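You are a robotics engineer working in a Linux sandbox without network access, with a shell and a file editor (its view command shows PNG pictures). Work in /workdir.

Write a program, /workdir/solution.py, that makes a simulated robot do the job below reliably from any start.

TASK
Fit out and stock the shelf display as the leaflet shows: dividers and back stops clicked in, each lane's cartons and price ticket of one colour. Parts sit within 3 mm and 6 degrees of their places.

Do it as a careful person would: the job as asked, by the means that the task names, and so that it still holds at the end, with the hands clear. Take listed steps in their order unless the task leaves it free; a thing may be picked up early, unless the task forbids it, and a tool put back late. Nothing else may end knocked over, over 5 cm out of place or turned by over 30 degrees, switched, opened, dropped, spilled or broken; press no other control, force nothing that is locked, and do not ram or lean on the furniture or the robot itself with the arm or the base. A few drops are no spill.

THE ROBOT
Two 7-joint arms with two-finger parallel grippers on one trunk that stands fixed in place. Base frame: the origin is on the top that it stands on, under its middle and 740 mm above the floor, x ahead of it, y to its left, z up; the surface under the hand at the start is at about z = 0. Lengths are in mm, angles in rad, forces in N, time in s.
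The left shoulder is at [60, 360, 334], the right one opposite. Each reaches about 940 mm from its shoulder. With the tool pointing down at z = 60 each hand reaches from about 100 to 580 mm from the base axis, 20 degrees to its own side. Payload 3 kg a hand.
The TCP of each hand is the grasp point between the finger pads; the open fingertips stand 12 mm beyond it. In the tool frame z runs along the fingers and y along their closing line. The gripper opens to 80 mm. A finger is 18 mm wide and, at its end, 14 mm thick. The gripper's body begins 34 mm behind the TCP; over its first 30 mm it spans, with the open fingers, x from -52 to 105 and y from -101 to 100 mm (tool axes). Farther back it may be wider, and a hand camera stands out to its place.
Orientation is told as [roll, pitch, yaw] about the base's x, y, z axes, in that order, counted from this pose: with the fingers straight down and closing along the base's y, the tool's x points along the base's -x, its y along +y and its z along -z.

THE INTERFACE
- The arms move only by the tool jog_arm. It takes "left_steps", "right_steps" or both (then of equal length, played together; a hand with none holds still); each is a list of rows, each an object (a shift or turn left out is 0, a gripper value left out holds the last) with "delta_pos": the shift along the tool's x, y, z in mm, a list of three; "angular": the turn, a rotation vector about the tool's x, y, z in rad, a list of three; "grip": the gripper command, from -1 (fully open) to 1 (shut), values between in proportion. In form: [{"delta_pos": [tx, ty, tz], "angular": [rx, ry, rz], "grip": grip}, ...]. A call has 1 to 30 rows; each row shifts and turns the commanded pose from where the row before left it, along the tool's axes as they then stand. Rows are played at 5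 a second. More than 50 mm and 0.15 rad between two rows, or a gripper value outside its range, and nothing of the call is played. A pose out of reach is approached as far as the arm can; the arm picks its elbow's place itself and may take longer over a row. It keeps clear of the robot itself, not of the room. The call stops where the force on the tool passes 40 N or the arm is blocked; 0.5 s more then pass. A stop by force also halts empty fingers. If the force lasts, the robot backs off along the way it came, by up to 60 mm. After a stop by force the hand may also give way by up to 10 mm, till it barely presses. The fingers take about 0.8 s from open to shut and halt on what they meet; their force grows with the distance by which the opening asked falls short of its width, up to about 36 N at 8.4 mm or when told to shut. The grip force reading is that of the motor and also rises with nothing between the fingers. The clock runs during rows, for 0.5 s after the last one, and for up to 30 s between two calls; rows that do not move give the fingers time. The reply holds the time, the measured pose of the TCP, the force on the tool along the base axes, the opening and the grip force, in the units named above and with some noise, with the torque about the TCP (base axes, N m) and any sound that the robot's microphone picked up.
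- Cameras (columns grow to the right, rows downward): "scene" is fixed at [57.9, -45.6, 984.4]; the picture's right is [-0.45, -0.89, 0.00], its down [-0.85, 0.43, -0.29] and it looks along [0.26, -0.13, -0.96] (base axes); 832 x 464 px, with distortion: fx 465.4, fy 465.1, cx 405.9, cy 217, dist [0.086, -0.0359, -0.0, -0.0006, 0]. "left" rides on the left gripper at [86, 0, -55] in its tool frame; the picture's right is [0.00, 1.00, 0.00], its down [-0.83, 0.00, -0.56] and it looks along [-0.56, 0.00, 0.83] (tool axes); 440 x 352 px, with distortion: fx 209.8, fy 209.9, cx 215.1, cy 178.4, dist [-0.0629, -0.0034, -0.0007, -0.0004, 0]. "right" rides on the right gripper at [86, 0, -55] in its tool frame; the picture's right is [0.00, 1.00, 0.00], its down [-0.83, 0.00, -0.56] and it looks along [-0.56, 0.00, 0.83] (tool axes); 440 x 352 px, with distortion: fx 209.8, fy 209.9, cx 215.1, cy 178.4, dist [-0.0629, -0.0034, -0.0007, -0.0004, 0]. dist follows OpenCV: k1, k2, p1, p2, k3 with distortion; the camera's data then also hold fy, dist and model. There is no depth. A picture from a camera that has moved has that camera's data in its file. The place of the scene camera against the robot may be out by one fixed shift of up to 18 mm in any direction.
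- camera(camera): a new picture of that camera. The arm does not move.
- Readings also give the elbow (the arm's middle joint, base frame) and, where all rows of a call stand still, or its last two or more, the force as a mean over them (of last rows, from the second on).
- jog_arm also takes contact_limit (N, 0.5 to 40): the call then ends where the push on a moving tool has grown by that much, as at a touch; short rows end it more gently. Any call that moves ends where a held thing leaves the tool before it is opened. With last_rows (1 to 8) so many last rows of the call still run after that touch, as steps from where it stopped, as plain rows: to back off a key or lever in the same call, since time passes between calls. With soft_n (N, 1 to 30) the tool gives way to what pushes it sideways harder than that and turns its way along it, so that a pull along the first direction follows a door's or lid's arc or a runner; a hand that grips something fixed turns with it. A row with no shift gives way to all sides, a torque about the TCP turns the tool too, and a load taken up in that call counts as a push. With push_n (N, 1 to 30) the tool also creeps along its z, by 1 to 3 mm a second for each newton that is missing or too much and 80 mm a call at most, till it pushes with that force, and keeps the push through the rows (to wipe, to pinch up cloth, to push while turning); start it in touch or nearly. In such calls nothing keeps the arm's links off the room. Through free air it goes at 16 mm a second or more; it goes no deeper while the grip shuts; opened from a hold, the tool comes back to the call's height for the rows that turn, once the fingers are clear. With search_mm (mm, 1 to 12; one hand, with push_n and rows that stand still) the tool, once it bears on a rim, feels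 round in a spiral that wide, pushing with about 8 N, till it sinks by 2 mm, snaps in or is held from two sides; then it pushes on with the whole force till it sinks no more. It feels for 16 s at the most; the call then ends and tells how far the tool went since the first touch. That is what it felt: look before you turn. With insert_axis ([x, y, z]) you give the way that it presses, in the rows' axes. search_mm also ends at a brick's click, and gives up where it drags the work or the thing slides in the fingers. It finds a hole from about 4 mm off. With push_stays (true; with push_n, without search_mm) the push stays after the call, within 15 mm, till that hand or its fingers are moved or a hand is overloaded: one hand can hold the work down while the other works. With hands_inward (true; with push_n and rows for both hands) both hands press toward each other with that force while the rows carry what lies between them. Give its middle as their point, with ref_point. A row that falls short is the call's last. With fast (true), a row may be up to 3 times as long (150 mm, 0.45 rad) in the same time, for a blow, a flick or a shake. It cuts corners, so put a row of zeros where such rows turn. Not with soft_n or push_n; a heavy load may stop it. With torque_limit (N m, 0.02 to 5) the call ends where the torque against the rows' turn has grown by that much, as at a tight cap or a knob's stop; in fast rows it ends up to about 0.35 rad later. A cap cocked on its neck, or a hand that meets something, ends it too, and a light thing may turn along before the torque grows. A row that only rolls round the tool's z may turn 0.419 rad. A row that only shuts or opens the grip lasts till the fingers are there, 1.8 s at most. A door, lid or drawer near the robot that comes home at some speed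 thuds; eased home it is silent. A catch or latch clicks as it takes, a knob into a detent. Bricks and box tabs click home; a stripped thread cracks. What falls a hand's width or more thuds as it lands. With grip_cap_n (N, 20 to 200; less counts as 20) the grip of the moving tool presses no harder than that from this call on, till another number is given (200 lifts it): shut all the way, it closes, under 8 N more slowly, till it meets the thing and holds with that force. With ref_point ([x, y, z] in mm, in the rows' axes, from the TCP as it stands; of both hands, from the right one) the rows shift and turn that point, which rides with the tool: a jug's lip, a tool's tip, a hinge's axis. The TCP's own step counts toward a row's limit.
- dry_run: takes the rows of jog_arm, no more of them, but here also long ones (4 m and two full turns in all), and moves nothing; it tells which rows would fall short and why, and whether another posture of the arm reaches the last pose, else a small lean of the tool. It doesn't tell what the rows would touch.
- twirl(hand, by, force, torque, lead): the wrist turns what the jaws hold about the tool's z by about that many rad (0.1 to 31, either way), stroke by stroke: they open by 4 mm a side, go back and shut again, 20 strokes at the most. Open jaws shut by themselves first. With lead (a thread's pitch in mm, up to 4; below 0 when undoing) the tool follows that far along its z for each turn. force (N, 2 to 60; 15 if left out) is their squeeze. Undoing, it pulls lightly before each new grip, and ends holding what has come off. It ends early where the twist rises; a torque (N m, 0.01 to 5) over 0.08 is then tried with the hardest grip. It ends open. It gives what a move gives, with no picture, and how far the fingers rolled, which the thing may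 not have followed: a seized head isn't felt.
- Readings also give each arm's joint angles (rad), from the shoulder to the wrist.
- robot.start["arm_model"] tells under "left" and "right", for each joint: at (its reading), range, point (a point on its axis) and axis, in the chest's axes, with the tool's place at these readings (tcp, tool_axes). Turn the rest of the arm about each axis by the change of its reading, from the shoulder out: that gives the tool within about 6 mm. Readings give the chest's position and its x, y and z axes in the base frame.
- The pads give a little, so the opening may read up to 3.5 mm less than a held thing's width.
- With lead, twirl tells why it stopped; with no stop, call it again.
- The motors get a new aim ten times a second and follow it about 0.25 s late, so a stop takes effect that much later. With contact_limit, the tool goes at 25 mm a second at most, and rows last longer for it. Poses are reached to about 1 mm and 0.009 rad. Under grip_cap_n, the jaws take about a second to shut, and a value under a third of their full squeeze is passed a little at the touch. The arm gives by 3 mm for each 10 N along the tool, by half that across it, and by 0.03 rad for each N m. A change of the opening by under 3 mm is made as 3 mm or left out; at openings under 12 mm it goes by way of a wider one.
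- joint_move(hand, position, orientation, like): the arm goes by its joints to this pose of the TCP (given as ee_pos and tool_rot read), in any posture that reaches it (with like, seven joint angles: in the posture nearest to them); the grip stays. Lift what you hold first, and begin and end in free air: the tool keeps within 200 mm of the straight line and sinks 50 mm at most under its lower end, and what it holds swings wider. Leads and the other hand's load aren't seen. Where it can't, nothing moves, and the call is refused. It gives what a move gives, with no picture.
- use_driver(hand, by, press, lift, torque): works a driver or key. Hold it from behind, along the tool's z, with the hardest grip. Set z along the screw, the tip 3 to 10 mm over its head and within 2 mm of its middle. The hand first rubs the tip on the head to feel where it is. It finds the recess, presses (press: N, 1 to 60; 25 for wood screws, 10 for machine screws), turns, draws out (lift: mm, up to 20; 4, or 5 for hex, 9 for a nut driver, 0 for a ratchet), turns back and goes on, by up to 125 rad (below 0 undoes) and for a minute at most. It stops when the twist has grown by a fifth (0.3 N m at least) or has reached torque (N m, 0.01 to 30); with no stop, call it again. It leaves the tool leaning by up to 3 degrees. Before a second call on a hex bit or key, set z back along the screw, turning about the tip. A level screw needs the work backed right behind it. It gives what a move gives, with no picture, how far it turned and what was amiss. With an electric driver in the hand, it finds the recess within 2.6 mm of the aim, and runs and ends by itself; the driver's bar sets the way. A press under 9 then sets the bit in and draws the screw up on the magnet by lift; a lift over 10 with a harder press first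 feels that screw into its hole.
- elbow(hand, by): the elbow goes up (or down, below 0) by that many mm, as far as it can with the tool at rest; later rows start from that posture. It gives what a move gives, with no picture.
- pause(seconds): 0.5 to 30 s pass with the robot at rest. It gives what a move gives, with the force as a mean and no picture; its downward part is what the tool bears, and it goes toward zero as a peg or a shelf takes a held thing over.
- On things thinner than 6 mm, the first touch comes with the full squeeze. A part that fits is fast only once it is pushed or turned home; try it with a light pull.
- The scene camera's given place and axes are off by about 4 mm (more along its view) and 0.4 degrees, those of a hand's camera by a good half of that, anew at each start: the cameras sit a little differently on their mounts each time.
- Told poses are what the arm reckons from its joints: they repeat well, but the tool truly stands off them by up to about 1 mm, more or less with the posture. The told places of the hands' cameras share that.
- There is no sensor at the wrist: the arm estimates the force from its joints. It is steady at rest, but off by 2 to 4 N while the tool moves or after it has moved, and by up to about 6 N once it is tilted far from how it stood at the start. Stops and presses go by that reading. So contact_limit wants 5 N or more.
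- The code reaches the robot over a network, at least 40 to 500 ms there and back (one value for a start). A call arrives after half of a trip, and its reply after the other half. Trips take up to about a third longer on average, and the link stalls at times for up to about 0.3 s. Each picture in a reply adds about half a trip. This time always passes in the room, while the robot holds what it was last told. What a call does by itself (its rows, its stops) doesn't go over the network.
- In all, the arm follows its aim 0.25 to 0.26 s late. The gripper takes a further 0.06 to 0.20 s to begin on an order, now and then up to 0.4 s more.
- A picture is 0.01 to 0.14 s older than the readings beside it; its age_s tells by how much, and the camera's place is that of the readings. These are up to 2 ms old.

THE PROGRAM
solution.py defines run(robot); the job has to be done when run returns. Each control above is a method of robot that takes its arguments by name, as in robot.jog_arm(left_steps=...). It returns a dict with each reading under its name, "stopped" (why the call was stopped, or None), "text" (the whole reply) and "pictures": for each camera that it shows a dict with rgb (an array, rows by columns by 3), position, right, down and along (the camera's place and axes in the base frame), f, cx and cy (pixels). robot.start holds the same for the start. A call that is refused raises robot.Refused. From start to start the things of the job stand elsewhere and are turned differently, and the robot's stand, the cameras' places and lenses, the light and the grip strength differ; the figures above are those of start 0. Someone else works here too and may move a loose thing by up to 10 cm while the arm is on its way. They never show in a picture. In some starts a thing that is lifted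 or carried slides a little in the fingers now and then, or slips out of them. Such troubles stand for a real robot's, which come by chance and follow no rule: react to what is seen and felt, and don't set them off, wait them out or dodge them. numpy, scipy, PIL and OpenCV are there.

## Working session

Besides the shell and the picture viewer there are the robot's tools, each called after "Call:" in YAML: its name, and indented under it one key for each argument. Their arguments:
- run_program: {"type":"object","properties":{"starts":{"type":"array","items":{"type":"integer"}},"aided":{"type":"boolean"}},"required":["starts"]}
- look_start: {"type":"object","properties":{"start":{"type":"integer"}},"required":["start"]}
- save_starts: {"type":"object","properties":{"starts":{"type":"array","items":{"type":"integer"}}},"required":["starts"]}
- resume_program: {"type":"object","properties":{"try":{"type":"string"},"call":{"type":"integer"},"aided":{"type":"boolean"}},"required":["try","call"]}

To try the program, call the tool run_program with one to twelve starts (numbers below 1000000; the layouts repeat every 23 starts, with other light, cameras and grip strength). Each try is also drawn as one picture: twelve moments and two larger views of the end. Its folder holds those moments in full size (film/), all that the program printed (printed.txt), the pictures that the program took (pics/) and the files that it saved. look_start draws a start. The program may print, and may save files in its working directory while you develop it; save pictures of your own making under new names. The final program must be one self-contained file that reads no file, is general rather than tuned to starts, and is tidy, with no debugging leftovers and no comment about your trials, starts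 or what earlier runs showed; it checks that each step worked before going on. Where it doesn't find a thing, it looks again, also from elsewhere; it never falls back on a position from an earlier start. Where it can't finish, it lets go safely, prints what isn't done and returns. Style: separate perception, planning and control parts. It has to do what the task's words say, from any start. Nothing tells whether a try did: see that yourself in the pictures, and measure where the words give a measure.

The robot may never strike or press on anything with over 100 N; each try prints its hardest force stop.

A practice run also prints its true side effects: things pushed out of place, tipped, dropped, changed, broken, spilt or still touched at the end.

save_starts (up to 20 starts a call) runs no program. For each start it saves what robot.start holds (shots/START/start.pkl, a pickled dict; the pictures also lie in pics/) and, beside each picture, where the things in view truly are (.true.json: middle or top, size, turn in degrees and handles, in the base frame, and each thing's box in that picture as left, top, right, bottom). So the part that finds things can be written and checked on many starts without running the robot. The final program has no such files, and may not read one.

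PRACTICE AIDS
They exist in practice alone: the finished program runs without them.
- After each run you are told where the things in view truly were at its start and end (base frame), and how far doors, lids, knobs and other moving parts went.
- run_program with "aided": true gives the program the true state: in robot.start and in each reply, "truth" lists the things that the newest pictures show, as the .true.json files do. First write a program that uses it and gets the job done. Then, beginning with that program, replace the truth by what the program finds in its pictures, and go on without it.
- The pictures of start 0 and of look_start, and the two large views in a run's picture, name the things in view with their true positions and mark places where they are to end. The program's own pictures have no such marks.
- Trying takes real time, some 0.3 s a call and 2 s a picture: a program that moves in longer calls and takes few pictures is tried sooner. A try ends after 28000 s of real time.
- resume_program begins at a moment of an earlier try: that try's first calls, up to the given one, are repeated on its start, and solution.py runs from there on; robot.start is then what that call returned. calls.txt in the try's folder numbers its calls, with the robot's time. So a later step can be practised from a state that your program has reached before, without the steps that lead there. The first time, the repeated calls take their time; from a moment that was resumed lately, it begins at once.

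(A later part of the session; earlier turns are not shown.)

View /tmp/v.png

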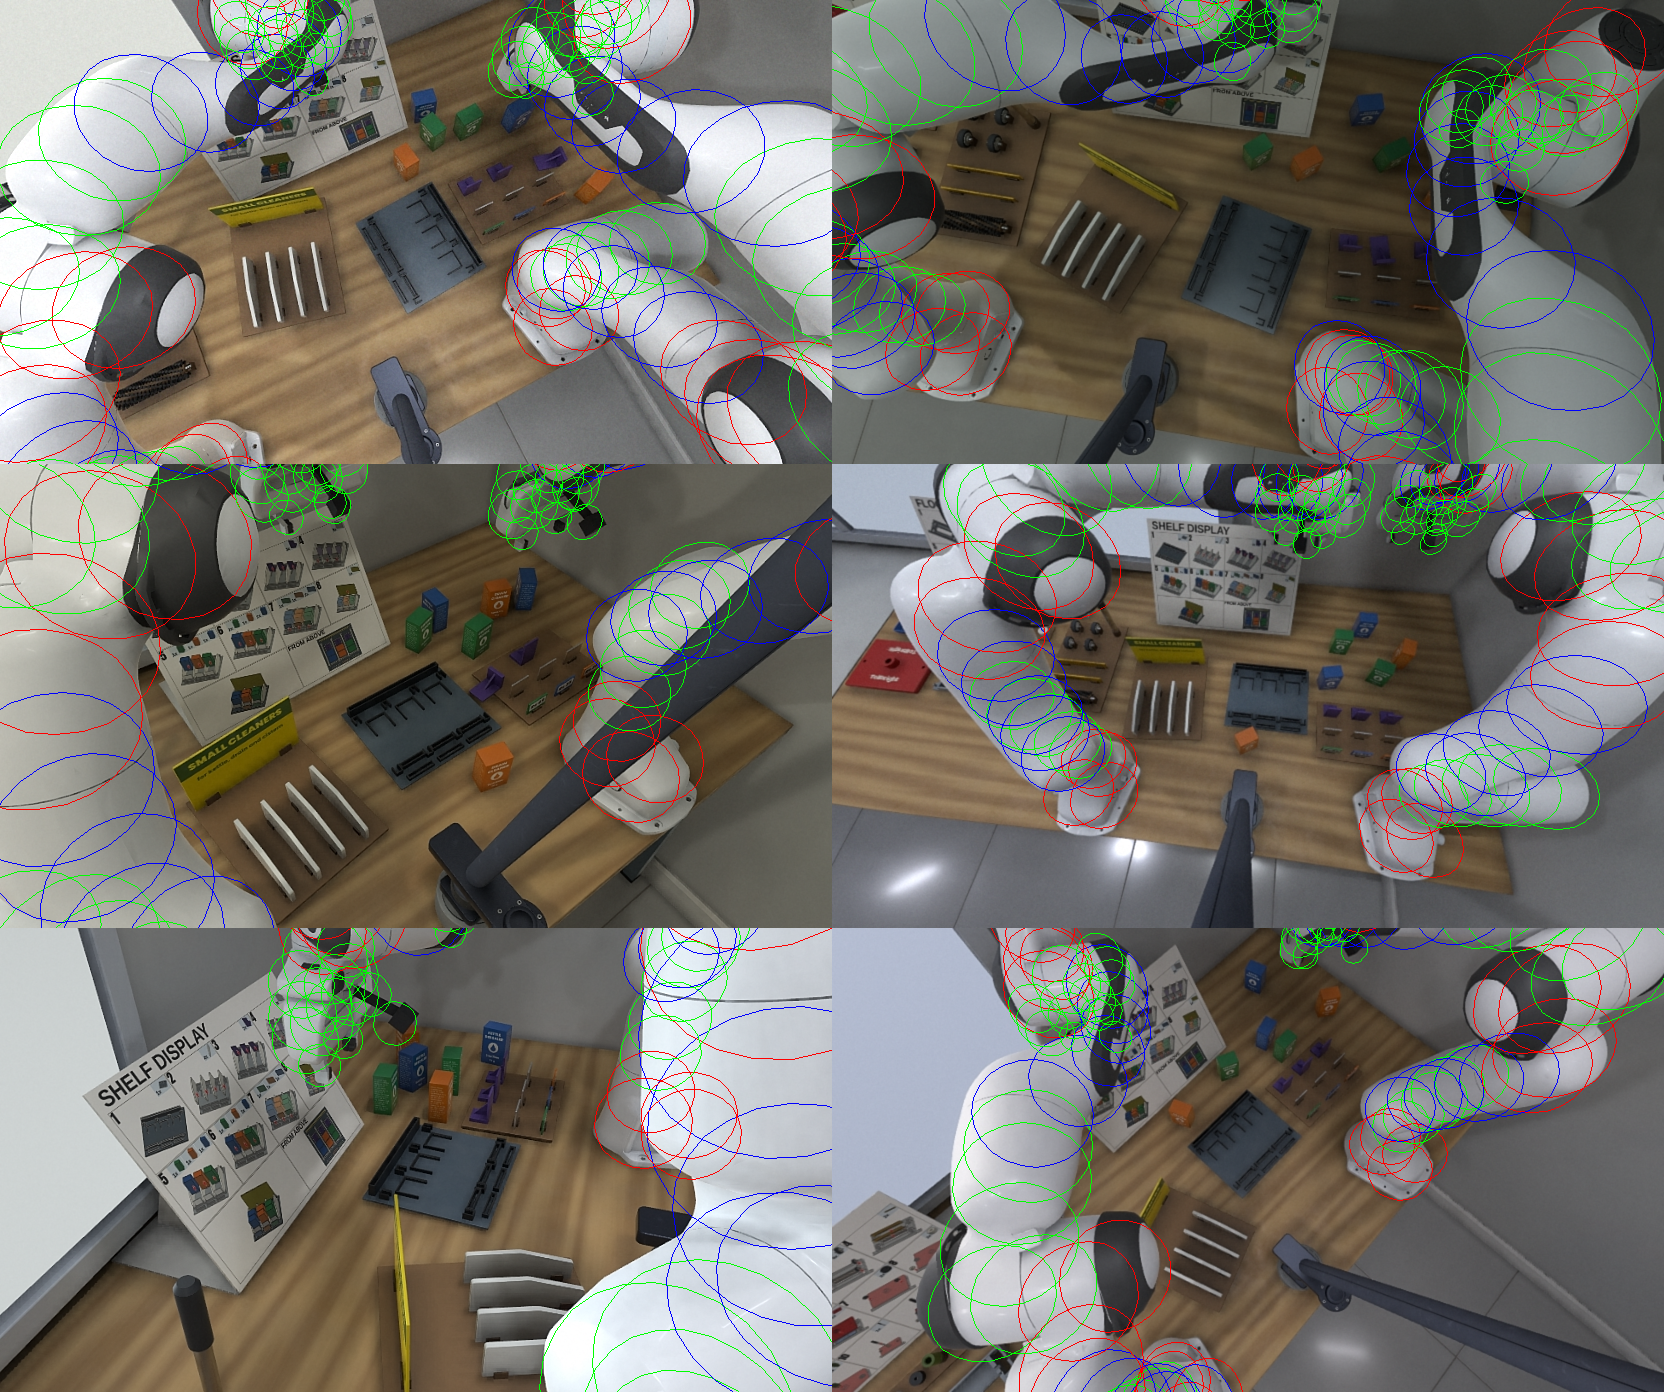

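```bash
cd /workdir && cat > src/d_models.py <<'E'


# =============================================================================
# THE KIT: shapes of its parts, each upright on its origin with its front toward -y
# =============================================================================

PLATE = 5.0  # thickness of the base's plate
BOARD = 8.0  # thickness of the boards that the parts come on
PITCH = 66.0
LANE_COLOURS = ("blue", "orange", "green")
HALF_TURN = pose(turn=rot_z(np.pi))
DIVIDER_PROFILE = [(-70, 0), (70, 0), (70, 50), (0, 50), (-70, 27)]


def base_model():
    """The base's edges and boxes: a plate with walled sockets."""
    lines, spans, thick = [], [(-113, 113, -98, 98, 0, PLATE)], 2.6

    def wall(a, b, outward, height, corners=(0, 0), outer=True):
        a, b, outward = np.array([*a, PLATE]), np.array([*b, PLATE]), np.array([*outward, 0.0])
        lines.append(Edges.line(a, b, -outward, -Z, "dark"))
        if outer:
            lines.append(Edges.line(a + thick * outward, b + thick * outward, outward, -Z, "dark"))
            top = thick * outward + height * Z
            lines.append(Edges.line(a + top, b + top, 0.8 * Z - 0.6 * outward, outward, "dark"))
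        along = thick * unit(b - a)
        ends = np.array([a - corners[0] * along, b + corners[1] * along + thick * outward + (height - 0.7) * Z])
        spans.append(ends.T.ravel())

    def slot(x, y, half_length, half_width, height, free_ends=True):
        for side in (-1, 1):
            wall((x - half_length, y + side * half_width), (x + half_length, y + side * half_width), (0, side), height)
            wall((x + side * half_length, y - half_width), (x + side * half_length, y + half_width), (side, 0), height,
                 (1, 1), free_ends)

    def seat(x, half_width, closed, mouth, height, free_sides=True):
        back = np.sign(closed - mouth)
        wall((x - half_width, closed), (x + half_width, closed), (0, back), height)
        for side in (-1, 1):
            inner = x + side * half_width
            wall((inner, closed), (inner, mouth), (side, 0), height, (1, 0), free_sides or abs(inner) > 100)
            lines.append(Edges.line((inner, mouth, PLATE), (inner + side * thick, mouth, PLATE), -back * Y, -Z, "dark"))

    for x in PITCH * np.array([-1.5, -0.5, 0.5, 1.5]):
        seat(x, 4.0, 70.6, 57.9, 10)
        seat(x, 4.0, -70.6, -57.9, 10, False)
    for x in PITCH * np.array([-1, 0, 1]):
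        seat(x, 18.6, 51.6, 16.8, 6)
        slot(x, -64.0, 22.6, 2.0, 10, False)
        slot(x, -88.0, 24.6, 2.0, 7)
    slot(0, 86.0, 101.0, 2.5, 21)
    for side in (-1, 1):
        lines.append(Edges.line((-113, side * 98, PLATE), (113, side * 98, PLATE), Z, side * Y, "grey", step=4))
        lines.append(Edges.line((side * 113, -98, PLATE), (side * 113, 98, PLATE), Z, side * X, "grey", step=4))
    return Edges.joined(lines), Boxes.spanning(*spans)


def pad_edges(opening):
    """The outline of the dark finger pads, in the tool's frame."""
    lines = []
    for side in (-1, 1):
        corners = [(x, side * (opening / 2 + y), z) for x, y, z in
                   ((-8.8, 2, -2.9), (-8.8, 8.36, -2.9), (8.8, 9.44, -2.0), (8.8, 9.27, 12), (8.8, 1.5, 12))]
        faces = ((-Z, -X), (-Z, side * Y), (X, side * Y), (X, Z))
        lines += [Edges.line(a, b, *pair, "dark", step=1.5) for a, b, pair in zip(corners, corners[1:], faces)]
    return Edges.joined(lines)


BASE_EDGES, BASE_BOXES = base_model()
E
cat > src/e_finding.py <<'E'


# =============================================================================
# PERCEPTION: finding the bench, the kit and the cameras' true places
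# =============================================================================

MAP_STEP = 4.0
MAP_POINTS = np.stack(np.meshgrid(np.arange(-120, 900, MAP_STEP), np.arange(-1300, 640, MAP_STEP), [0.0],
                                  indexing="ij"), -1)[:, :, 0]


def from_above(views, colour, z=0.0):
    """For each view a map of the colour on a level plane; NaN where the view does not show it."""
    points = MAP_POINTS + z * Z
    return np.array([np.where(view.shows(points), view.share_at(colour, points), np.nan) for view in views])


def bench_ends(views):
    """How far the bench's wood is seen to reach ahead and to the right."""
    wood = (np.nan_to_num(from_above(views, "wood")).max(0) > 0.6).astype(np.uint8)
    wood = cv2.morphologyEx(wood, cv2.MORPH_OPEN, np.ones((7, 7), np.uint8))
    _, labels, stats, _ = cv2.connectedComponentsWithStats(wood)
    wood = np.isin(labels, 1 + np.nonzero(stats[1:, cv2.CC_STAT_AREA] > 1500)[0])
    if not wood.any():
        return 0.0, 0.0
    return MAP_POINTS[wood.sum(1) > 25, 0, 0].max(initial=0.0), MAP_POINTS[0, wood.sum(0) > 25, 1].min(initial=0.0)


def camera_mount(views, told):
    """A hand camera's true pose on its tool, from where the pictures show the finger pads."""
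    change, prior = np.zeros(6), 1 / np.array([2.5, 2.5, 3.5, 0.003, 0.003, 0.003]) ** 2

    def traced(reach):
        for view in views:
            view.camera = view.tool @ told @ pose(change[:3], rot_of(change[3:]))
            view.depth[:] = np.inf
            traces = Traces(view, pad_edges(view.opening).at(view.tool), reach=reach)
            yield traces, -traces.sensitivity(view.eye) @ np.kron(np.eye(2), view.camera[:3, :3])

    trials = grid_of(np.arange(-6.5, 6.6, 0.5), np.arange(-6.5, 6.6, 0.5), np.arange(-9, 11.1, 1.0))
    change[:3] = trials[sum(traces.merit(trials @ slope[:, :3].T) for traces, slope in traced(20)).argmax()]
    for spread in (2.5, 2, 1.5, 1, 1):
        square, pull = np.diag(prior), -prior * change
        for traces, slope in traced(5):
            offset, strength = traces.nearest(spread)
            weight = robust_weights(offset, strength, spread) * 4 / len(views)
            square, pull = square + slope.T @ (slope * weight[:, None]), pull + slope.T @ (weight * offset)
        change += np.linalg.solve(square, pull)
    return told @ pose(change[:3], rot_of(change[3:]))
E
python3 - <<'E'
s=open('/workdir/src/c_edges.py').read()
s=s.replace('''    def matched(self''','''    def merit(self, offsets):
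        """The summed strength for each row of offsets."""
        blurred = cv2.GaussianBlur(self.strength, (7, 1), 1.5) if len(self) else self.strength
        column = np.clip(np.round((offsets - self.offsets[0]) / PROFILE_STEP).astype(int) + 1, 0, len(self.offsets) + 1)
        return np.pad(blurred, ((0, 0), (1, 1)))[np.arange(len(self)), column].sum(-1)

    def matched(self''')
s=s.replace('''        shapes = list(TRUNK.grown(8).corners()) if self.hand is None else []
''','''        shapes = list(finger_boxes(self.opening).grown(0.7).at(self.tool).corners())
''')
s=s.replace('''        if self.hand:
            shapes += list(finger_boxes(self.opening).grown(1.0).at(self.tool).corners())
''','')
s=s.replace('''        if self.hand:
            self.depth[int(self.centre[1] + PALM_SLOPE * self.focal[1]):] = 0
''','''        self.depth[int(self.centre[1] + PALM_SLOPE * self.focal[1]):] = 0
''')
s=s.replace('''    "slate": lambda u, v, light: ramp(np.hypot(u + 0.08, v - 0.08), 0.3, 0.2) * ramp(light, 1.3, 0.9),
''','''    "grey": lambda u, v, light: ramp(np.hypot(u + 0.06, v - 0.06), 0.3, 0.2),
''')
s=s.replace('''    def mark_robot(self, joints):''','''    def mark_robot(self):''').replace("sphere_places(hand, joints[hand])[beyond]","sphere_places(hand, self.joints[hand])[beyond]")
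s=s.replace('''    """A picture with its camera. A hand's picture also knows that hand's pose and opening."""

    def __init__(self, picture, hand=None, tool=None, opening=FULL_OPENING):''','''    """A hand camera's picture, with the camera's pose and how the robot stood."""

    def __init__(self, picture, hand=None, opening=FULL_OPENING, joints=None):''')
s=s.replace("self.hand, self.tool, self.opening = hand, tool, opening","self.hand, self.opening, self.joints, self.tool = hand, opening, joints, None")
s=s.replace('''    def mark_robot(self):
        """Notes how far the camera sees before the robot is in its way."""
''','''    def mount_at(self, mount):
        """Sets the camera on its tool, and notes how far it sees before the robot is in its way."""
        self.camera = self.tool @ mount
''')
open('/workdir/src/c_edges.py','w').write(s)
s=open('/workdir/src/a_geometry.py').read()
s=s.replace('''CORNER_SIGNS =''','''def grid_of(*values):
    """All combinations of the values, one to a row."""
    return np.stack(np.meshgrid(*values, indexing="ij"), -1).reshape(-1, len(values))


CORNER_SIGNS =''')
open('/workdir/src/a_geometry.py','w').write(s)
s=open('/workdir/src/h_rig.py').read()
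a=s.index('    def view(self'); b=s.index('    def hop(')
s=s[:a]+'''    def view(self, hand, picture):
        view = View(picture, hand, self.opening(hand), {side: self.joints(side) for side in HANDS})
        view.tool = view.camera @ inverse(self.told_mount[hand])
        view.mount_at(self.mount[hand])
        return view

    def look(self, hand):
        return self.view(hand, self.robot.camera(camera=hand)["pictures"][hand])

'''+s[b:]
open('/workdir/src/h_rig.py','w').write(s)
E
cat > dev/hook.py <<'E'


import pickle as _pk, time as _tm, traceback as _tb
np.set_printoptions(precision=1,suppress=True,linewidth=170)
class _Rec:
    def __init__(s,r):
        s._r=r; s.start=r.start; s.Refused=r.Refused; s.last=r.start; s.shots=[]; s.n=0; s.log=[]
        for h in HANDS:
            if h in r.start.get('pictures',{}): s._keep(h,r.start)
    def _keep(s,c,r):
        d=dict(r['pictures'][c]); d['rgb']=cv2.imencode('.png',d['rgb'])[1]; d.update(cam=c,truth=r.get('truth'),call=s.n,tag=TAG[0],read={k:v for k,v in s.last.items() if k not in('pictures','truth')}); s.shots.append(d)
    def __getattr__(s,k):
        f=getattr(s._r,k)
        def g(**a):
            r=f(**a); s.n+=1
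            if k=='camera': s._keep(a['camera'],r)
            elif k!='dry_run': s.last=r; s.log.append((s.n,k,a,{k:v for k,v in r.items() if k not in('pictures','truth')}))
            return r
        return g
TAG=['']
_run=run
def run(robot):
    rec=_Rec(robot); t0=_tm.time(); c0=_tm.process_time()
    try: _run(rec)
    except Exception: print(_tb.format_exc()[-1500:])
    finally:
        _pk.dump(rec.shots,open('shots.pkl','wb')); _pk.dump(rec.log,open('log.pkl','wb')); print('real %.0f cpu %.0f sim %.0f calls %d pics %d'%(_tm.time()-t0,_tm.process_time()-c0,rec.last['t'],rec.n,len(rec.shots)))
E
cat > dev/survey0.py <<'E'

PARKED = np.array([0.0, -0.9, 0.0, 2.0, 0.0, 1.2, 0.0])
def camera_pose(eye, heading, tilt):
    return pose(eye, rot_z(heading) @ rot_y(-tilt) @ np.array([[0.0, 1, 0], [1, 0, 0], [0, 0, -1]]))
def run(robot):
    rig=Rig(robot); rng=np.random.default_rng(0)
    views=[rig.view(h,robot.start['pictures'][h]) for h in HANDS]
    for v in views:
        rig.mount[v.hand]=camera_mount([v],rig.told_mount[v.hand]); v.mount_at(rig.mount[v.hand])
    own=np.vstack([sphere_places(h,rig.joints(h)) for h in HANDS]); rad=np.tile(SPHERES[:,3],2)
    def ends():
        a,r=bench_ends(views); return max(a,(own[:,0]+rad).max()),min(r,(own[:,1]-rad).min())
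    def space(h):
        a,r=E
        return Space(h,Boxes.spanning((-90,1200,-2000,2000,-100,235),(a,1500,-2000,2000,0,2000),(-1000,1500,-2500,r,0,2000)),rig.joints(other_hand(h)))
    def go(h,q):
        w=space(h).way(rig.joints(h),q,rng)
        if not w: print('no way'); return False
        for g in w:
            a=rig.joints(h); n=int(np.ceil(np.linalg.norm((g-a)*JOINT_SWEEP)/700))
            for k in range(1,n+1): rig.hop(h,a+(g-a)*k/n)
        return True
    E=ends(); print(E)
    go('right',PARKED)
    ys=np.linspace(E[1]+950,E[1]+190,4)
    for h in HANDS:
        mine=[y for y in ys if (y>-100)==(h=='left')]
        for y,(x,head,tilt) in [(y,(250,0,.35)) for y in mine]+[(y,(540,np.pi,.35)) for y in mine[::-1]]:
            for dx,dh in ((0,0),(0,.4),(0,-.4),(50,0),(50,.4),(50,-.4),(-50,0)):
                T=camera_pose((x+dx,y,410),head+dh,tilt)@inverse(rig.mount[h]); Q,c=space(h).rated_postures([T],margin=15)
                if len(Q): break
            else: print('no view',h,x,y); continue
            if go(h,Q[np.argmin(c+np.linalg.norm((Q-rig.joints(h))*JOINT_SWEEP,axis=1)/1500)]): views.append(rig.look(h)); E=ends()
        if h=='left': go(h,PARKED)
    print(E)
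E
cat > dev/load.py <<'E'
import glob,pickle,sys,time,json
_src=''.join(open(f).read() for f in sorted(glob.glob('/workdir/src/*.py')))
open('/tmp/_all.py','w').write(_src)
exec(compile(_src,'/tmp/_all.py','exec'))
np.set_printoptions(precision=2,suppress=True,linewidth=170)
def rundir(run): return glob.glob(f'/workdir/runs/{run:03d}_*')[0]
def startof(run): return int(rundir(run).split('start')[-1].split('_')[0])
def shots(run):
    S=pickle.load(open(rundir(run)+'/shots.pkl','rb'))
    for s in S:
        if s['rgb'].ndim<3: s['rgb']=cv2.imdecode(s['rgb'],1)
    return S
def start(s): return pickle.load(open(f'/workdir/shots/{s}/start.pkl','rb'))
def toolof(rd,h): return pose(rd[h+'_ee_pos'],Rotation.from_euler('xyz',rd[h+'_tool_rot']).as_matrix()@TOOL_DOWN)
class _R: pass
def rigof(st):
    r=_R(); r.start=st; return Rig(r)
def viewsof(run,calib=True,S=None,ncal=10):
    S=shots(run) if S is None else S
    if run<10: g=rigof(start(startof(run)))
    else: g=rigof({**S[0]['read'],'pictures':{'left':S[0],'right':S[1]}})
    V=[]
    for s in S:
        if s['cam']=='scene': continue
        g.reply=s['read']; v=g.view(s['cam'],s); v.truth=s['truth']; v.tag=s.get('tag'); v.call=s.get('call'); V.append(v)
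    if calib:
        for h in HANDS:
            W=[v for v in V[:ncal] if v.hand==h and v.opening>60]
            if W: g.mount[h]=camera_mount(W,g.told_mount[h])
        for v in V: v.mount_at(g.mount[v.hand])
    return g,V
def save(ims,cols,name='/tmp/v.png'):
    ims=list(ims)
    H=max(i.shape[0] for i in ims);W=max(i.shape[1] for i in ims)
    ims=[np.pad(i,((0,H-i.shape[0]),(0,W-i.shape[1]),(0,0))) for i in ims]
    while len(ims)%cols: ims.append(np.zeros_like(ims[0]))
    cv2.imwrite(name,np.vstack([np.hstack(ims[i:i+cols]) for i in range(0,len(ims),cols)])[:,:,::-1])
def draw(v,trs=(),sc=3,crop=None,gain=1.3,text=None):
    im=cv2.resize((np.clip(v.rgb/255*gain,0,1)**.8*255).astype(np.uint8),None,fx=sc,fy=sc,interpolation=cv2.INTER_CUBIC)
    for t in trs:
        for p,m in zip(t.pixel,t.matched()):
            cv2.circle(im,tuple(np.round(((p+.5)*sc-.5)*16).astype(int)),16 if sc>1.5 else 8,(0,255,0) if m>.4 else (255,0,0),-1,cv2.LINE_AA,4)
    if crop: im=im[int(max(crop[2],0)*sc):int(crop[3]*sc),int(max(crop[0],0)*sc):int(crop[1]*sc)]
    im=np.ascontiguousarray(im[::-1,::-1])
    if text is not None: cv2.putText(im,str(text),(4,16),0,.5,(255,255,0),1,cv2.LINE_AA)
    return im
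E
cat > /tmp/a.py <<'E'
exec(open('/workdir/dev/load.py').read())
for s in range(23):
    st=start(s); g=rigof(st); V=[g.view(h,st['pictures'][h]) for h in HANDS]; t=time.time()
    for v in V: m=camera_mount([v],g.told_mount[v.hand]); v.mount_at(m); d=inverse(g.told_mount[v.hand])@m
    t1=time.time(); print(s,bench_ends(V),d[:3,3],round(t1-t,2),round(time.time()-t1,2))
E
python3 /tmp/a.py; cat src/*.py dev/survey0.py dev/hook.py > solution.py
```

```text
0 (np.float64(736.0), np.float64(-688.0)) [ 0.65 -0.46 -0.9 ] 0.06 0.05
1 (np.float64(740.0), np.float64(-692.0)) [ 2.99 -1.95 -0.  ] 0.04 0.05
2 (np.float64(740.0), np.float64(-648.0)) [-0.33 -2.15  1.66] 0.04 0.05
3 (np.float64(736.0), np.float64(-588.0)) [ 0.49 -1.32  6.7 ] 0.04 0.05
4 (np.float64(740.0), np.float64(-892.0)) [ 3.22 -2.86  5.66] 0.04 0.05
5 (np.float64(736.0), np.float64(-692.0)) [ 1.11 -3.32  1.86] 0.04 0.05
6 (np.float64(740.0), np.float64(-692.0)) [ 1.96 -2.18  4.7 ] 0.04 0.05
7 (np.float64(740.0), np.float64(-688.0)) [ 0.58 -0.69  1.62] 0.04 0.05
8 (np.float64(740.0), np.float64(-788.0)) [ 4.22 -2.81  1.25] 0.05 0.05
9 (np.float64(724.0), np.float64(-892.0)) [1.3  0.09 2.89] 0.04 0.05
10 (np.float64(732.0), np.float64(-792.0)) [ 2.96 -1.89  3.25] 0.04 0.05
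11 (np.float64(736.0), np.float64(-688.0)) [ 1.37 -1.33  0.07] 0.04 0.05
12 (np.float64(740.0), np.float64(-588.0)) [-2.41  0.09  4.31] 0.04 0.05
13 (np.float64(740.0), np.float64(-692.0)) [-1.09  0.43  9.77] 0.04 0.05
14 (np.float64(736.0), np.float64(-592.0)) [-0.79 -1.32  2.98] 0.04 0.05
15 (np.float64(732.0), np.float64(-892.0)) [ 3.03 -2.22  9.79] 0.04 0.05
16 (np.float64(740.0), np.float64(-592.0)) [ 1.26 -0.63  0.48] 0.04 0.05
17 (np.float64(740.0), np.float64(-896.0)) [ 1.58 -1.83 -3.32] 0.04 0.05
18 (np.float64(736.0), np.float64(-640.0)) [-0.71 -0.85 -1.15] 0.04 0.05
19 (np.float64(740.0), np.float64(-692.0)) [ 2.08 -2.94  1.77] 0.04 0.05
20 (np.float64(732.0), np.float64(-992.0)) [ 2.42 -0.58  6.06] 0.04 0.05
21 (np.float64(740.0), np.float64(-692.0)) [-2.64 -0.16  2.09] 0.04 0.05
22 (np.float64(740.0), np.float64(-588.0)) [ 2.65 -2.51  6.02] 0.04 0.05
```

Call:
run_program:
  starts: [0,4,7,12]
  aided: true

```text
start 0: the program ran to its end; ended at 33 s after 19 calls; force stops 0; side effects: none; picture: runs/010_start0/film.png
truly, at the start (base frame, mm): display base middle [256.0, -172.0, 14.0], turned -176.0 degrees; front fence middle [263.0, -327.0, 27.0], turned -90.0 degrees; price ticket middle [215.0, -402.0, 23.0], turned -90.0 degrees; descaler carton middle [422.0, -501.0, 40.0], turned 96.0 degrees; descaler carton middle [535.0, -321.0, 40.0], turned -102.0 degrees; front fence middle [263.0, -402.0, 27.0], turned -90.0 degrees; price ticket middle [215.0, -477.0, 23.0], turned -90.0 degrees; drain cleaner carton middle [428.0, -224.0, 40.0], turned 7.0 degrees; drain cleaner carton middle [201.0, -559.0, 40.0], turned -70.0 degrees; front fence middle [263.0, -477.0, 27.0], turned -90.0 degrees; price ticket middle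 [215.0, -327.0, 23.0], turned -90.0 degrees; cistern block carton middle [454.0, -392.0, 40.0], turned -86.0 degrees; cistern block carton middle [468.0, -310.0, 40.0], turned -168.0 degrees; display header middle [448.0, 77.0, 71.0], turned -104.0 degrees; lane divider middle [314.0, 180.0, 33.0], turned -104.0 degrees; lane divider middle [303.0, 136.0, 33.0], turned -104.0 degrees
truly, at the end (base frame, mm): display base middle [256.0, -172.0, 14.0], turned -176.0 degrees; front fence middle [263.0, -327.0, 27.0], turned -90.0 degrees; price ticket middle [215.0, -402.0, 23.0], turned -90.0 degrees; descaler carton middle [422.0, -501.0, 40.0], turned 96.0 degrees; descaler carton middle [535.0, -321.0, 40.0], turned -102.0 degrees; front fence middle [263.0, -402.0, 27.0], turned -90.0 degrees; price ticket middle [215.0, -477.0, 23.0], turned -90.0 degrees; drain cleaner carton middle [428.0, -224.0, 40.0], turned 7.0 degrees; drain cleaner carton middle [201.0, -559.0, 40.0], turned -70.0 degrees; front fence middle [263.0, -477.0, 27.0], turned -90.0 degrees; price ticket middle [215.0, -327.0, 23.0], turned -90.0 degrees; cistern block carton middle [454.0, -392.0, 40.0], turned -86.0 degrees; cistern block carton middle [468.0, -310.0, 40.0], turned -168.0 degrees; display header middle [448.0, 77.0, 71.0], turned -104.0 degrees; lane divider middle [314.0, 180.0, 33.0], turned -104.0 degrees; lane divider middle [303.0, 136.0, 33.0], turned -104.0 degrees
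(np.float64(736.0), np.float64(-688.0))
(np.float64(736.0), np.float64(-692.0))
real 21 cpu 1 sim 32 calls 19 pics 10

start 4: the program ran to its end; ended at 36 s after 23 calls; force stops 0; side effects: none; picture: runs/010_start4/film.png
truly, at the start (base frame, mm): display base middle [357.0, -345.0, 14.0], turned 13.0 degrees; front fence middle [193.0, -533.0, 27.0], turned -103.0 degrees; price ticket middle [129.0, -595.0, 23.0], turned -103.0 degrees; descaler carton middle [403.0, -752.0, 40.0], turned -125.0 degrees; descaler carton middle [538.0, -618.0, 40.0], turned -121.0 degrees; front fence middle [176.0, -606.0, 27.0], turned -103.0 degrees; price ticket middle [112.0, -668.0, 23.0], turned -103.0 degrees; drain cleaner carton middle [407.0, -516.0, 40.0], turned -83.0 degrees; drain cleaner carton middle [346.0, -673.0, 40.0], turned 77.0 degrees; front fence middle [159.0, -679.0, 27.0], turned -103.0 degrees; price ticket middle [146.0, -522.0, 23.0], turned -103.0 degrees; cistern block carton middle [413.0, -648.0, 40.0], turned -101.0 degrees; cistern block carton middle [495.0, -536.0, 40.0], turned -79.0 degrees; display header middle [446.0, -40.0, 71.0], turned -86.0 degrees; lane divider middle [286.0, 17.0, 33.0], turned -86.0 degrees; lane divider middle [290.0, -29.0, 33.0], turned -86.0 degrees
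truly, at the end (base frame, mm): display base middle [357.0, -345.0, 14.0], turned 13.0 degrees; front fence middle [193.0, -533.0, 27.0], turned -103.0 degrees; price ticket middle [129.0, -595.0, 23.0], turned -103.0 degrees; descaler carton middle [403.0, -752.0, 40.0], turned -125.0 degrees; descaler carton middle [538.0, -618.0, 40.0], turned -121.0 degrees; front fence middle [176.0, -606.0, 27.0], turned -103.0 degrees; price ticket middle [112.0, -668.0, 23.0], turned -103.0 degrees; drain cleaner carton middle [407.0, -516.0, 40.0], turned -83.0 degrees; drain cleaner carton middle [346.0, -673.0, 40.0], turned 77.0 degrees; front fence middle [159.0, -679.0, 27.0], turned -103.0 degrees; price ticket middle [146.0, -522.0, 23.0], turned -103.0 degrees; cistern block carton middle [413.0, -648.0, 40.0], turned -101.0 degrees; cistern block carton middle [495.0, -536.0, 40.0], turned -79.0 degrees; display header middle [446.0, -40.0, 71.0], turned -86.0 degrees; lane divider middle [286.0, 17.0, 33.0], turned -86.0 degrees; lane divider middle [290.0, -29.0, 33.0], turned -86.0 degrees
(np.float64(740.0), np.float64(-892.0))
(np.float64(740.0), np.float64(-892.0))
real 23 cpu 1 sim 36 calls 23 pics 10

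start 7: the program ran to its end; ended at 33 s after 19 calls; force stops 0; side effects: none; picture: runs/010_start7/film.png
truly, at the start (base frame, mm): display base middle [305.0, -140.0, 14.0], turned -90.0 degrees; front fence middle [250.0, -332.0, 27.0], turned -89.0 degrees; price ticket middle [204.0, -408.0, 23.0], turned -89.0 degrees; descaler carton middle [446.0, -533.0, 40.0], turned 143.0 degrees; descaler carton middle [506.0, -326.0, 40.0], turned 177.0 degrees; front fence middle [252.0, -407.0, 27.0], turned -89.0 degrees; price ticket middle [206.0, -483.0, 23.0], turned -89.0 degrees; drain cleaner carton middle [139.0, -162.0, 40.0], turned -104.0 degrees; drain cleaner carton middle [459.0, -457.0, 40.0], turned 71.0 degrees; front fence middle [254.0, -482.0, 27.0], turned -89.0 degrees; price ticket middle [202.0, -333.0, 23.0], turned -89.0 degrees; cistern block carton middle [393.0, -348.0, 40.0], turned 99.0 degrees; cistern block carton middle [477.0, -262.0, 40.0], turned 110.0 degrees; display header middle [381.0, 165.0, 71.0], turned -82.0 degrees; lane divider middle [218.0, 213.0, 33.0], turned -82.0 degrees; lane divider middle [224.0, 168.0, 33.0], turned -82.0 degrees
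truly, at the end (base frame, mm): display base middle [305.0, -140.0, 14.0], turned -90.0 degrees; front fence middle [250.0, -332.0, 27.0], turned -89.0 degrees; price ticket middle [204.0, -408.0, 23.0], turned -89.0 degrees; descaler carton middle [446.0, -533.0, 40.0], turned 143.0 degrees; descaler carton middle [506.0, -326.0, 40.0], turned 177.0 degrees; front fence middle [252.0, -407.0, 27.0], turned -89.0 degrees; price ticket middle [206.0, -483.0, 23.0], turned -89.0 degrees; drain cleaner carton middle [139.0, -162.0, 40.0], turned -104.0 degrees; drain cleaner carton middle [459.0, -457.0, 40.0], turned 71.0 degrees; front fence middle [254.0, -482.0, 27.0], turned -89.0 degrees; price ticket middle [202.0, -333.0, 23.0], turned -89.0 degrees; cistern block carton middle [393.0, -348.0, 40.0], turned 99.0 degrees; cistern block carton middle [477.0, -262.0, 40.0], turned 110.0 degrees; display header middle [381.0, 165.0, 71.0], turned -82.0 degrees; lane divider middle [218.0, 213.0, 33.0], turned -82.0 degrees; lane divider middle [224.0, 168.0, 33.0], turned -82.0 degrees
(np.float64(740.0), np.float64(-688.0))
(np.float64(740.0), np.float64(-692.0))
real 21 cpu 1 sim 33 calls 19 pics 10

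start 12: the program ran to its end; ended at 3 s after 2 calls; force stops 0; side effects: none; picture: runs/010_start12/film.png
truly, at the start (base frame, mm): display base middle [368.0, -45.0, 14.0], turned 78.0 degrees; front fence middle [263.0, -227.0, 27.0], turned -90.0 degrees; price ticket middle [215.0, -302.0, 23.0], turned -90.0 degrees; descaler carton middle [149.0, -443.0, 40.0], turned -49.0 degrees; descaler carton middle [574.0, -279.0, 40.0], turned -77.0 degrees; front fence middle [263.0, -302.0, 27.0], turned -90.0 degrees; price ticket middle [215.0, -377.0, 23.0], turned -90.0 degrees; drain cleaner carton middle [152.0, -82.0, 40.0], turned 5.0 degrees; drain cleaner carton middle [380.0, -461.0, 40.0], turned 39.0 degrees; front fence middle [263.0, -377.0, 27.0], turned -90.0 degrees; price ticket middle [215.0, -227.0, 23.0], turned -90.0 degrees; cistern block carton middle [409.0, -370.0, 40.0], turned 101.0 degrees; cistern block carton middle [464.0, -219.0, 40.0], turned -36.0 degrees; display header middle [453.0, 219.0, 71.0], turned -100.0 degrees; lane divider middle [312.0, 314.0, 33.0], turned -100.0 degrees; lane divider middle [304.0, 269.0, 33.0], turned -100.0 degrees
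truly, at the end (base frame, mm): display base middle [368.0, -45.0, 14.0], turned 78.0 degrees; front fence middle [263.0, -227.0, 27.0], turned -90.0 degrees; price ticket middle [215.0, -302.0, 23.0], turned -90.0 degrees; descaler carton middle [149.0, -443.0, 40.0], turned -49.0 degrees; descaler carton middle [574.0, -279.0, 40.0], turned -77.0 degrees; front fence middle [263.0, -302.0, 27.0], turned -90.0 degrees; price ticket middle [215.0, -377.0, 23.0], turned -90.0 degrees; drain cleaner carton middle [152.0, -82.0, 40.0], turned 5.0 degrees; drain cleaner carton middle [380.0, -461.0, 40.0], turned 39.0 degrees; front fence middle [263.0, -377.0, 27.0], turned -90.0 degrees; price ticket middle [215.0, -227.0, 23.0], turned -90.0 degrees; cistern block carton middle [409.0, -370.0, 40.0], turned 101.0 degrees; cistern block carton middle [464.0, -219.0, 40.0], turned -36.0 degrees; display header middle [453.0, 219.0, 71.0], turned -100.0 degrees; lane divider middle [312.0, 314.0, 33.0], turned -100.0 degrees; lane divider middle [304.0, 269.0, 33.0], turned -100.0 degrees
(np.float64(746.421842375622), np.float64(-588.0))
Traceback (most recent call last):
  File "solution.py", line 868, in hop
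    self.reply = self.robot.joint_move(hand=hand, position=tool[:3, 3].tolist(), orientation=angles.tolist(),
                 ~~~~~~~~~~~~~~~~~~~~~^^^^^^^^^^^^^^^^^^^^^^^^^^^^^^^^^^^^^^^^^^^^^^^^^^^^^^^^^^^^^^^^^^^^^^^
  File "solution.py", line 945, in g
    r=f(**a); s.n+=1
Refused: it found no way there; nothing moved

The above exception was the direct cause of the following exception:

Traceback (most recent call last):
  File "solution.py", line 954, in run
    try: _run(rec)
         ~~~~^^^^^
  File "solution.py", line 919, in run
    go('right',PARKED)
    ~~^^^^^^^^^^^^^^^^
  File "solution.py", line 916, in go
    for k in range(1,n+1): rig.hop(h,a+(g-a)*k/n)
                           ~~~~~~~^^^^^^^^^^^^^^^
  File "solution.py", line 871, in hop
    raise Setback(f"the {hand} arm's move was refused: {refusal}") from refusal
<run_path>.Setback: the right arm's move was refused: it found no way there; nothing moved

real 1 cpu 0 sim 2 calls 1 pics 2
```

```bash
cd /workdir && python3 - <<'E'
s=open('dev/load.py').read()
s=s.replace('''def rundir(run): return glob.glob(f'/workdir/runs/{run:03d}_*')[0]''','''def rundir(run): return glob.glob(f'/workdir/runs/{run:03d}_*')[0] if isinstance(run,int) else f'/workdir/runs/{run[0]:03d}_start{run[1]}'
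def log(run): return pickle.load(open(rundir(run)+'/log.pkl','rb'))''').replace("if run<10:","if isinstance(run,int) and run<10:")
open('dev/load.py','w').write(s)
E
cat runs/010_start12/calls.txt | cut -c1-400; cat > /tmp/a.py <<'E'
exec(open('/workdir/dev/load.py').read())
L=log((10,12)); print(L[0][2],L[0][3]['text'])
for n,k,a,r in log((10,4)): print(n,k,r['t'],np.array(a['like']),np.array(r[a['hand']+'_joint angles'])-a['like'])
E
python3 /tmp/a.py
```

```text
1 2.2 s joint_move
{'hand': 'right', 'position': [607.1585771246943, -360.00137474036194, 561.3270457845018], 'orientation': [-0.004146662740102354, -0.41958915217894166, -0.0007302746802702051], 'like': [-0.0085, -0.2755000000000001, 0.0085, 1.92, -0.0025, 1.0775, 0.0025]} t: 2.2
left_ee_pos: [626.4, 29.6, 323.7]
left_tool_rot: [0.0, 0.0, -0.002]
left_force: [-0.1, 0.0, 0.6]
left_torque: [-0.01, -0.02, 0.01]
left_finger_gap: 80.0
left_gripper_force: 0.1
left_joint angles: [0.469, 0.337, 0.068, 1.637, -0.024, 1.169, 0.541]
left_elbow: [219.9, 273.1, 605.0]
right_ee_pos: [606.9, -360.2, 561.6]
right_tool_rot: [-0.002, -0.424, -0.005]
right_force: [-0.4, 0.1, 0.2]
right_torque: [0.01, 0.04, -0.08]
right_finger_gap: 80.0
right_gripper_force: 0.0
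right_joint angles: [-0.014, -0.278, 0.014, 1.923, 0.0, 1.072, 0.003]
right_elbow: [53.1, -358.7, 660.9]
chest position: [-0.1, 0.0, 334.0]
chest axes: [[1.0, -0.0001, 0.0], [0.0001, 1.0, 0.0], [0.0, 0.0, 1.0]]
1 joint_move 1.8 [-1.08 -0.55 -0.02  2.64 -0.    0.96 -1.24] [ 0.   -0.    0.    0.   -0.01 -0.    0.01]
2 joint_move 3.6 [-0.54 -0.73 -0.01  2.32 -0.01  1.08 -0.61] [ 0.02  0.   -0.01 -0.   -0.02  0.    0.02]
3 joint_move 5.5 [ 0.  -0.9  0.   2.   0.   1.2  0. ] [-0. -0.  0.  0. -0. -0.  0.]
4 joint_move 7.1 [0.62 0.07 0.1  1.99 0.09 1.18 0.67] [-0.03 -0.    0.03  0.   -0.01 -0.    0.  ]
5 joint_move 8.7 [ 0.64 -0.36  0.13  2.4   0.22  1.28  0.67] [-0.03 -0.    0.03  0.    0.01 -0.   -0.  ]
7 joint_move 14.1 [ 0.38 -0.22  0.28  2.35 -0.13  0.81 -2.4 ] [ 0.03  0.   -0.03 -0.   -0.01  0.    0.01]
9 joint_move 16.9 [ 0.21 -0.56  0.13  2.17 -0.07  1.01 -1.2 ] [ 0.01 -0.   -0.01  0.   -0.   -0.    0.  ]
10 joint_move 19.4 [ 0.  -0.9  0.   2.   0.   1.2  0. ] [-0.   -0.    0.    0.    0.   -0.01  0.  ]
11 joint_move 21.2 [ 0.13 -0.67  0.31  2.6   0.28  1.43  0.28] [ 0.01  0.   -0.01  0.   -0.   -0.    0.01]
13 joint_move 23.3 [-0.15 -0.74 -0.13  2.67 -0.14  1.45 -0.19] [ 0. -0. -0.  0. -0. -0. -0.]
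15 joint_move 25.5 [-0.34 -0.29 -0.47  2.3  -0.32  1.3  -0.67] [ 0.  0. -0. -0. -0.  0. -0.]
17 joint_move 28.6 [ 0.23 -0.58 -0.89  2.25 -0.57  1.2  -1.97] [-0.02  0.01  0.01  0.    0.01 -0.01 -0.01]
18 joint_move 31.2 [ 0.8  -0.87 -1.31  2.21 -0.82  1.1  -3.27] [-0.    0.    0.    0.    0.   -0.   -0.01]
20 joint_move 33.4 [ 0.64 -0.75 -0.8   2.6  -0.63  0.94 -2.88] [-0.01  0.01  0.01  0.01  0.   -0.01  0.  ]
22 joint_move 35.7 [ 0.59 -0.44 -0.16  2.56 -0.24  0.81 -2.56] [ 0.01 -0.   -0.    0.   -0.01 -0.    0.01]
```

View /workdir/runs/010_start7/film.png

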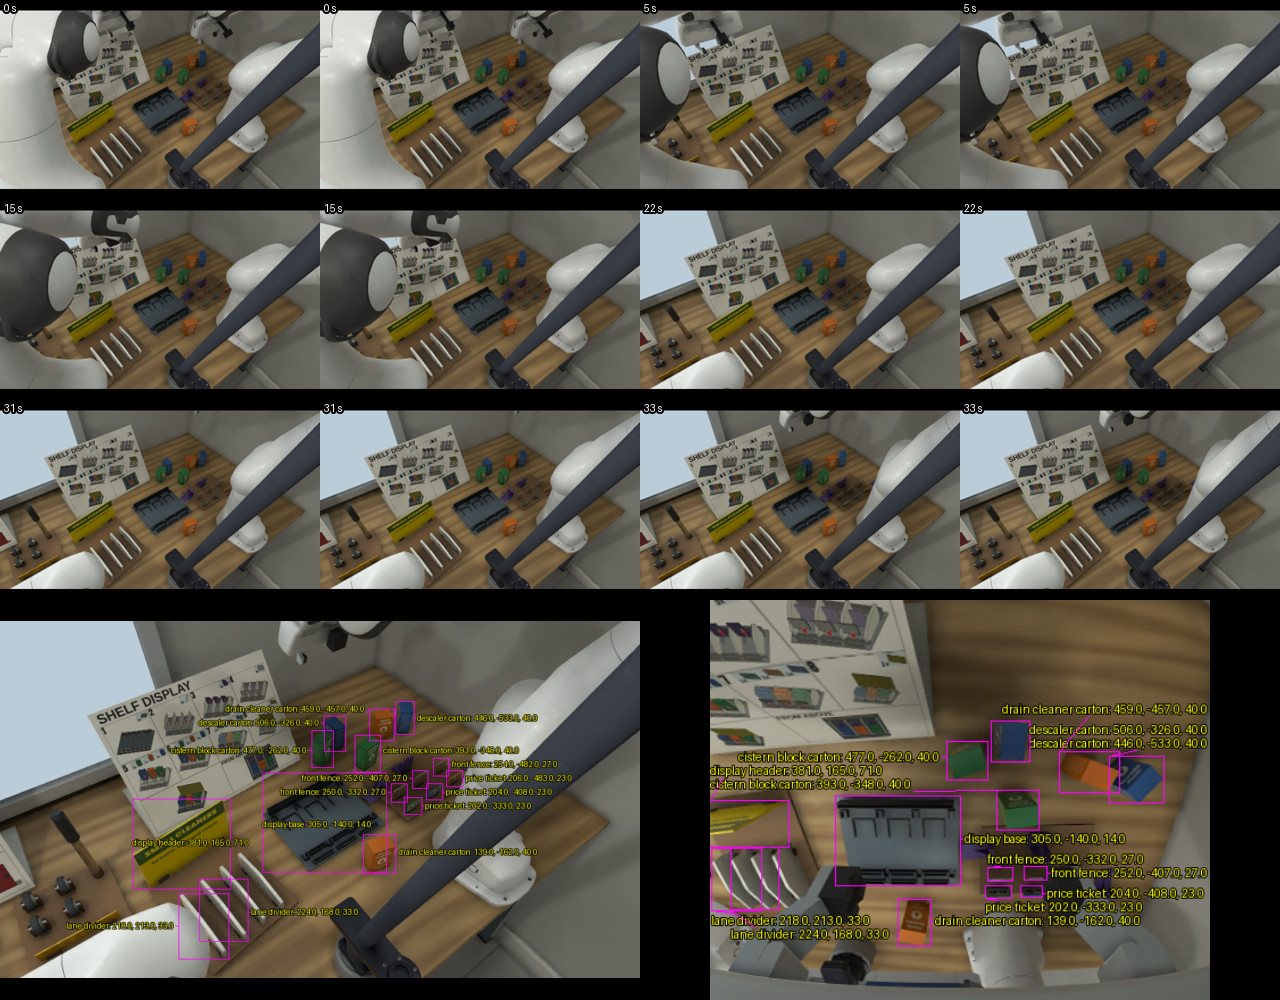

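```bash
cd /workdir && cat > dev/expC.py <<'E'

def run(robot):
    rig=Rig(robot); h='right'; P=np.array([0.0, -0.9, 0.0, 2.0, 0.0, 1.2, 0.0]); A=rig.joints(h)
    def tr(q,name):
        t=rig.reply['t']; c=_tm.time()
        try: rig.hop(h,np.array(q,float)); print(name,'ok',np.round(rig.joints(h)-q,2).tolist(),round(rig.reply['t']-t,1),round(_tm.time()-c,1)); return True
        except Setback as e: print(name,'REFUSED',round(_tm.time()-c,1)); return False
    for k in range(2):
        if tr(P,'same'): tr(A,'back')
    for f in (.25,.5,.75,.9,1.1):
        if tr(A+(P-A)*f,'f%.2f'%f): tr(A,' back')
    for i in range(7):
        if tr(P+.1*np.eye(7)[i],'j%d'%i): tr(A,' back')
    tr(A+(P-A)*.5,'half'); tr(P,'rest')
E
cat src/*.py dev/expC.py dev/hook.py > solution.py
```

```text
(no output)
```

Call:
resume_program:
  try: "010_start12"
  call: 1

```text
start 12: the program ran to its end; ended at 2 s after 0 calls; force stops 0; side effects: none; picture: runs/011_start12/film.png
truly, at the start (base frame, mm): display base middle [368.0, -45.0, 14.0], turned 78.0 degrees; front fence middle [263.0, -227.0, 27.0], turned -90.0 degrees; price ticket middle [215.0, -302.0, 23.0], turned -90.0 degrees; descaler carton middle [149.0, -443.0, 40.0], turned -49.0 degrees; descaler carton middle [574.0, -279.0, 40.0], turned -77.0 degrees; front fence middle [263.0, -302.0, 27.0], turned -90.0 degrees; price ticket middle [215.0, -377.0, 23.0], turned -90.0 degrees; drain cleaner carton middle [152.0, -82.0, 40.0], turned 5.0 degrees; drain cleaner carton middle [380.0, -461.0, 40.0], turned 39.0 degrees; front fence middle [263.0, -377.0, 27.0], turned -90.0 degrees; price ticket middle [215.0, -227.0, 23.0], turned -90.0 degrees; cistern block carton middle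 [409.0, -370.0, 40.0], turned 101.0 degrees; cistern block carton middle [464.0, -219.0, 40.0], turned -36.0 degrees; display header middle [453.0, 219.0, 71.0], turned -100.0 degrees; lane divider middle [312.0, 314.0, 33.0], turned -100.0 degrees; lane divider middle [304.0, 269.0, 33.0], turned -100.0 degrees
truly, at the end (base frame, mm): display base middle [368.0, -45.0, 14.0], turned 78.0 degrees; front fence middle [263.0, -227.0, 27.0], turned -90.0 degrees; price ticket middle [215.0, -302.0, 23.0], turned -90.0 degrees; descaler carton middle [149.0, -443.0, 40.0], turned -49.0 degrees; descaler carton middle [574.0, -279.0, 40.0], turned -77.0 degrees; front fence middle [263.0, -302.0, 27.0], turned -90.0 degrees; price ticket middle [215.0, -377.0, 23.0], turned -90.0 degrees; drain cleaner carton middle [152.0, -82.0, 40.0], turned 5.0 degrees; drain cleaner carton middle [380.0, -461.0, 40.0], turned 39.0 degrees; front fence middle [263.0, -377.0, 27.0], turned -90.0 degrees; price ticket middle [215.0, -227.0, 23.0], turned -90.0 degrees; cistern block carton middle [409.0, -370.0, 40.0], turned 101.0 degrees; cistern block carton middle [464.0, -219.0, 40.0], turned -36.0 degrees; display header middle [453.0, 219.0, 71.0], turned -100.0 degrees; lane divider middle [312.0, 314.0, 33.0], turned -100.0 degrees; lane divider middle [304.0, 269.0, 33.0], turned -100.0 degrees
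Traceback (most recent call last):
  File "solution.py", line 933, in run
    try: _run(rec)
         ~~~~^^^^^
  File "solution.py", line 898, in run
    rig=Rig(robot); h='right'; P=np.array([0.0, -0.9, 0.0, 2.0, 0.0, 1.2, 0.0]); A=rig.joints(h)
  File "solution.py", line 837, in __init__
    self.told_mount = {hand: inverse(self.tool(hand)) @ View(robot.start["pictures"][hand]).camera
                                                             ~~~~~~~~~~~~~~~~~~~~~~~^^^^^^
KeyError: 'left'

real 0 cpu 0 sim 2 calls 0 pics 0
```

```bash
cd /workdir && python3 - <<'E'
s=open('dev/hook.py').read()
s=s.replace('''        for h in HANDS:
            if h in r.start.get('pictures',{}): s._keep(h,r.start)
''','''        if not all(h in (r.start.get('pictures') or {}) for h in HANDS):
            s.start=s.last=dict(r.pause(seconds=0.5)); s.start['pictures']={h:r.camera(camera=h)['pictures'][h] for h in HANDS}; s.n=3
        for h in HANDS: s._keep(h,s.start)
''')
open('dev/hook.py','w').write(s)
E
cat src/*.py dev/expC.py dev/hook.py > solution.py
```

```text
(no output)
```

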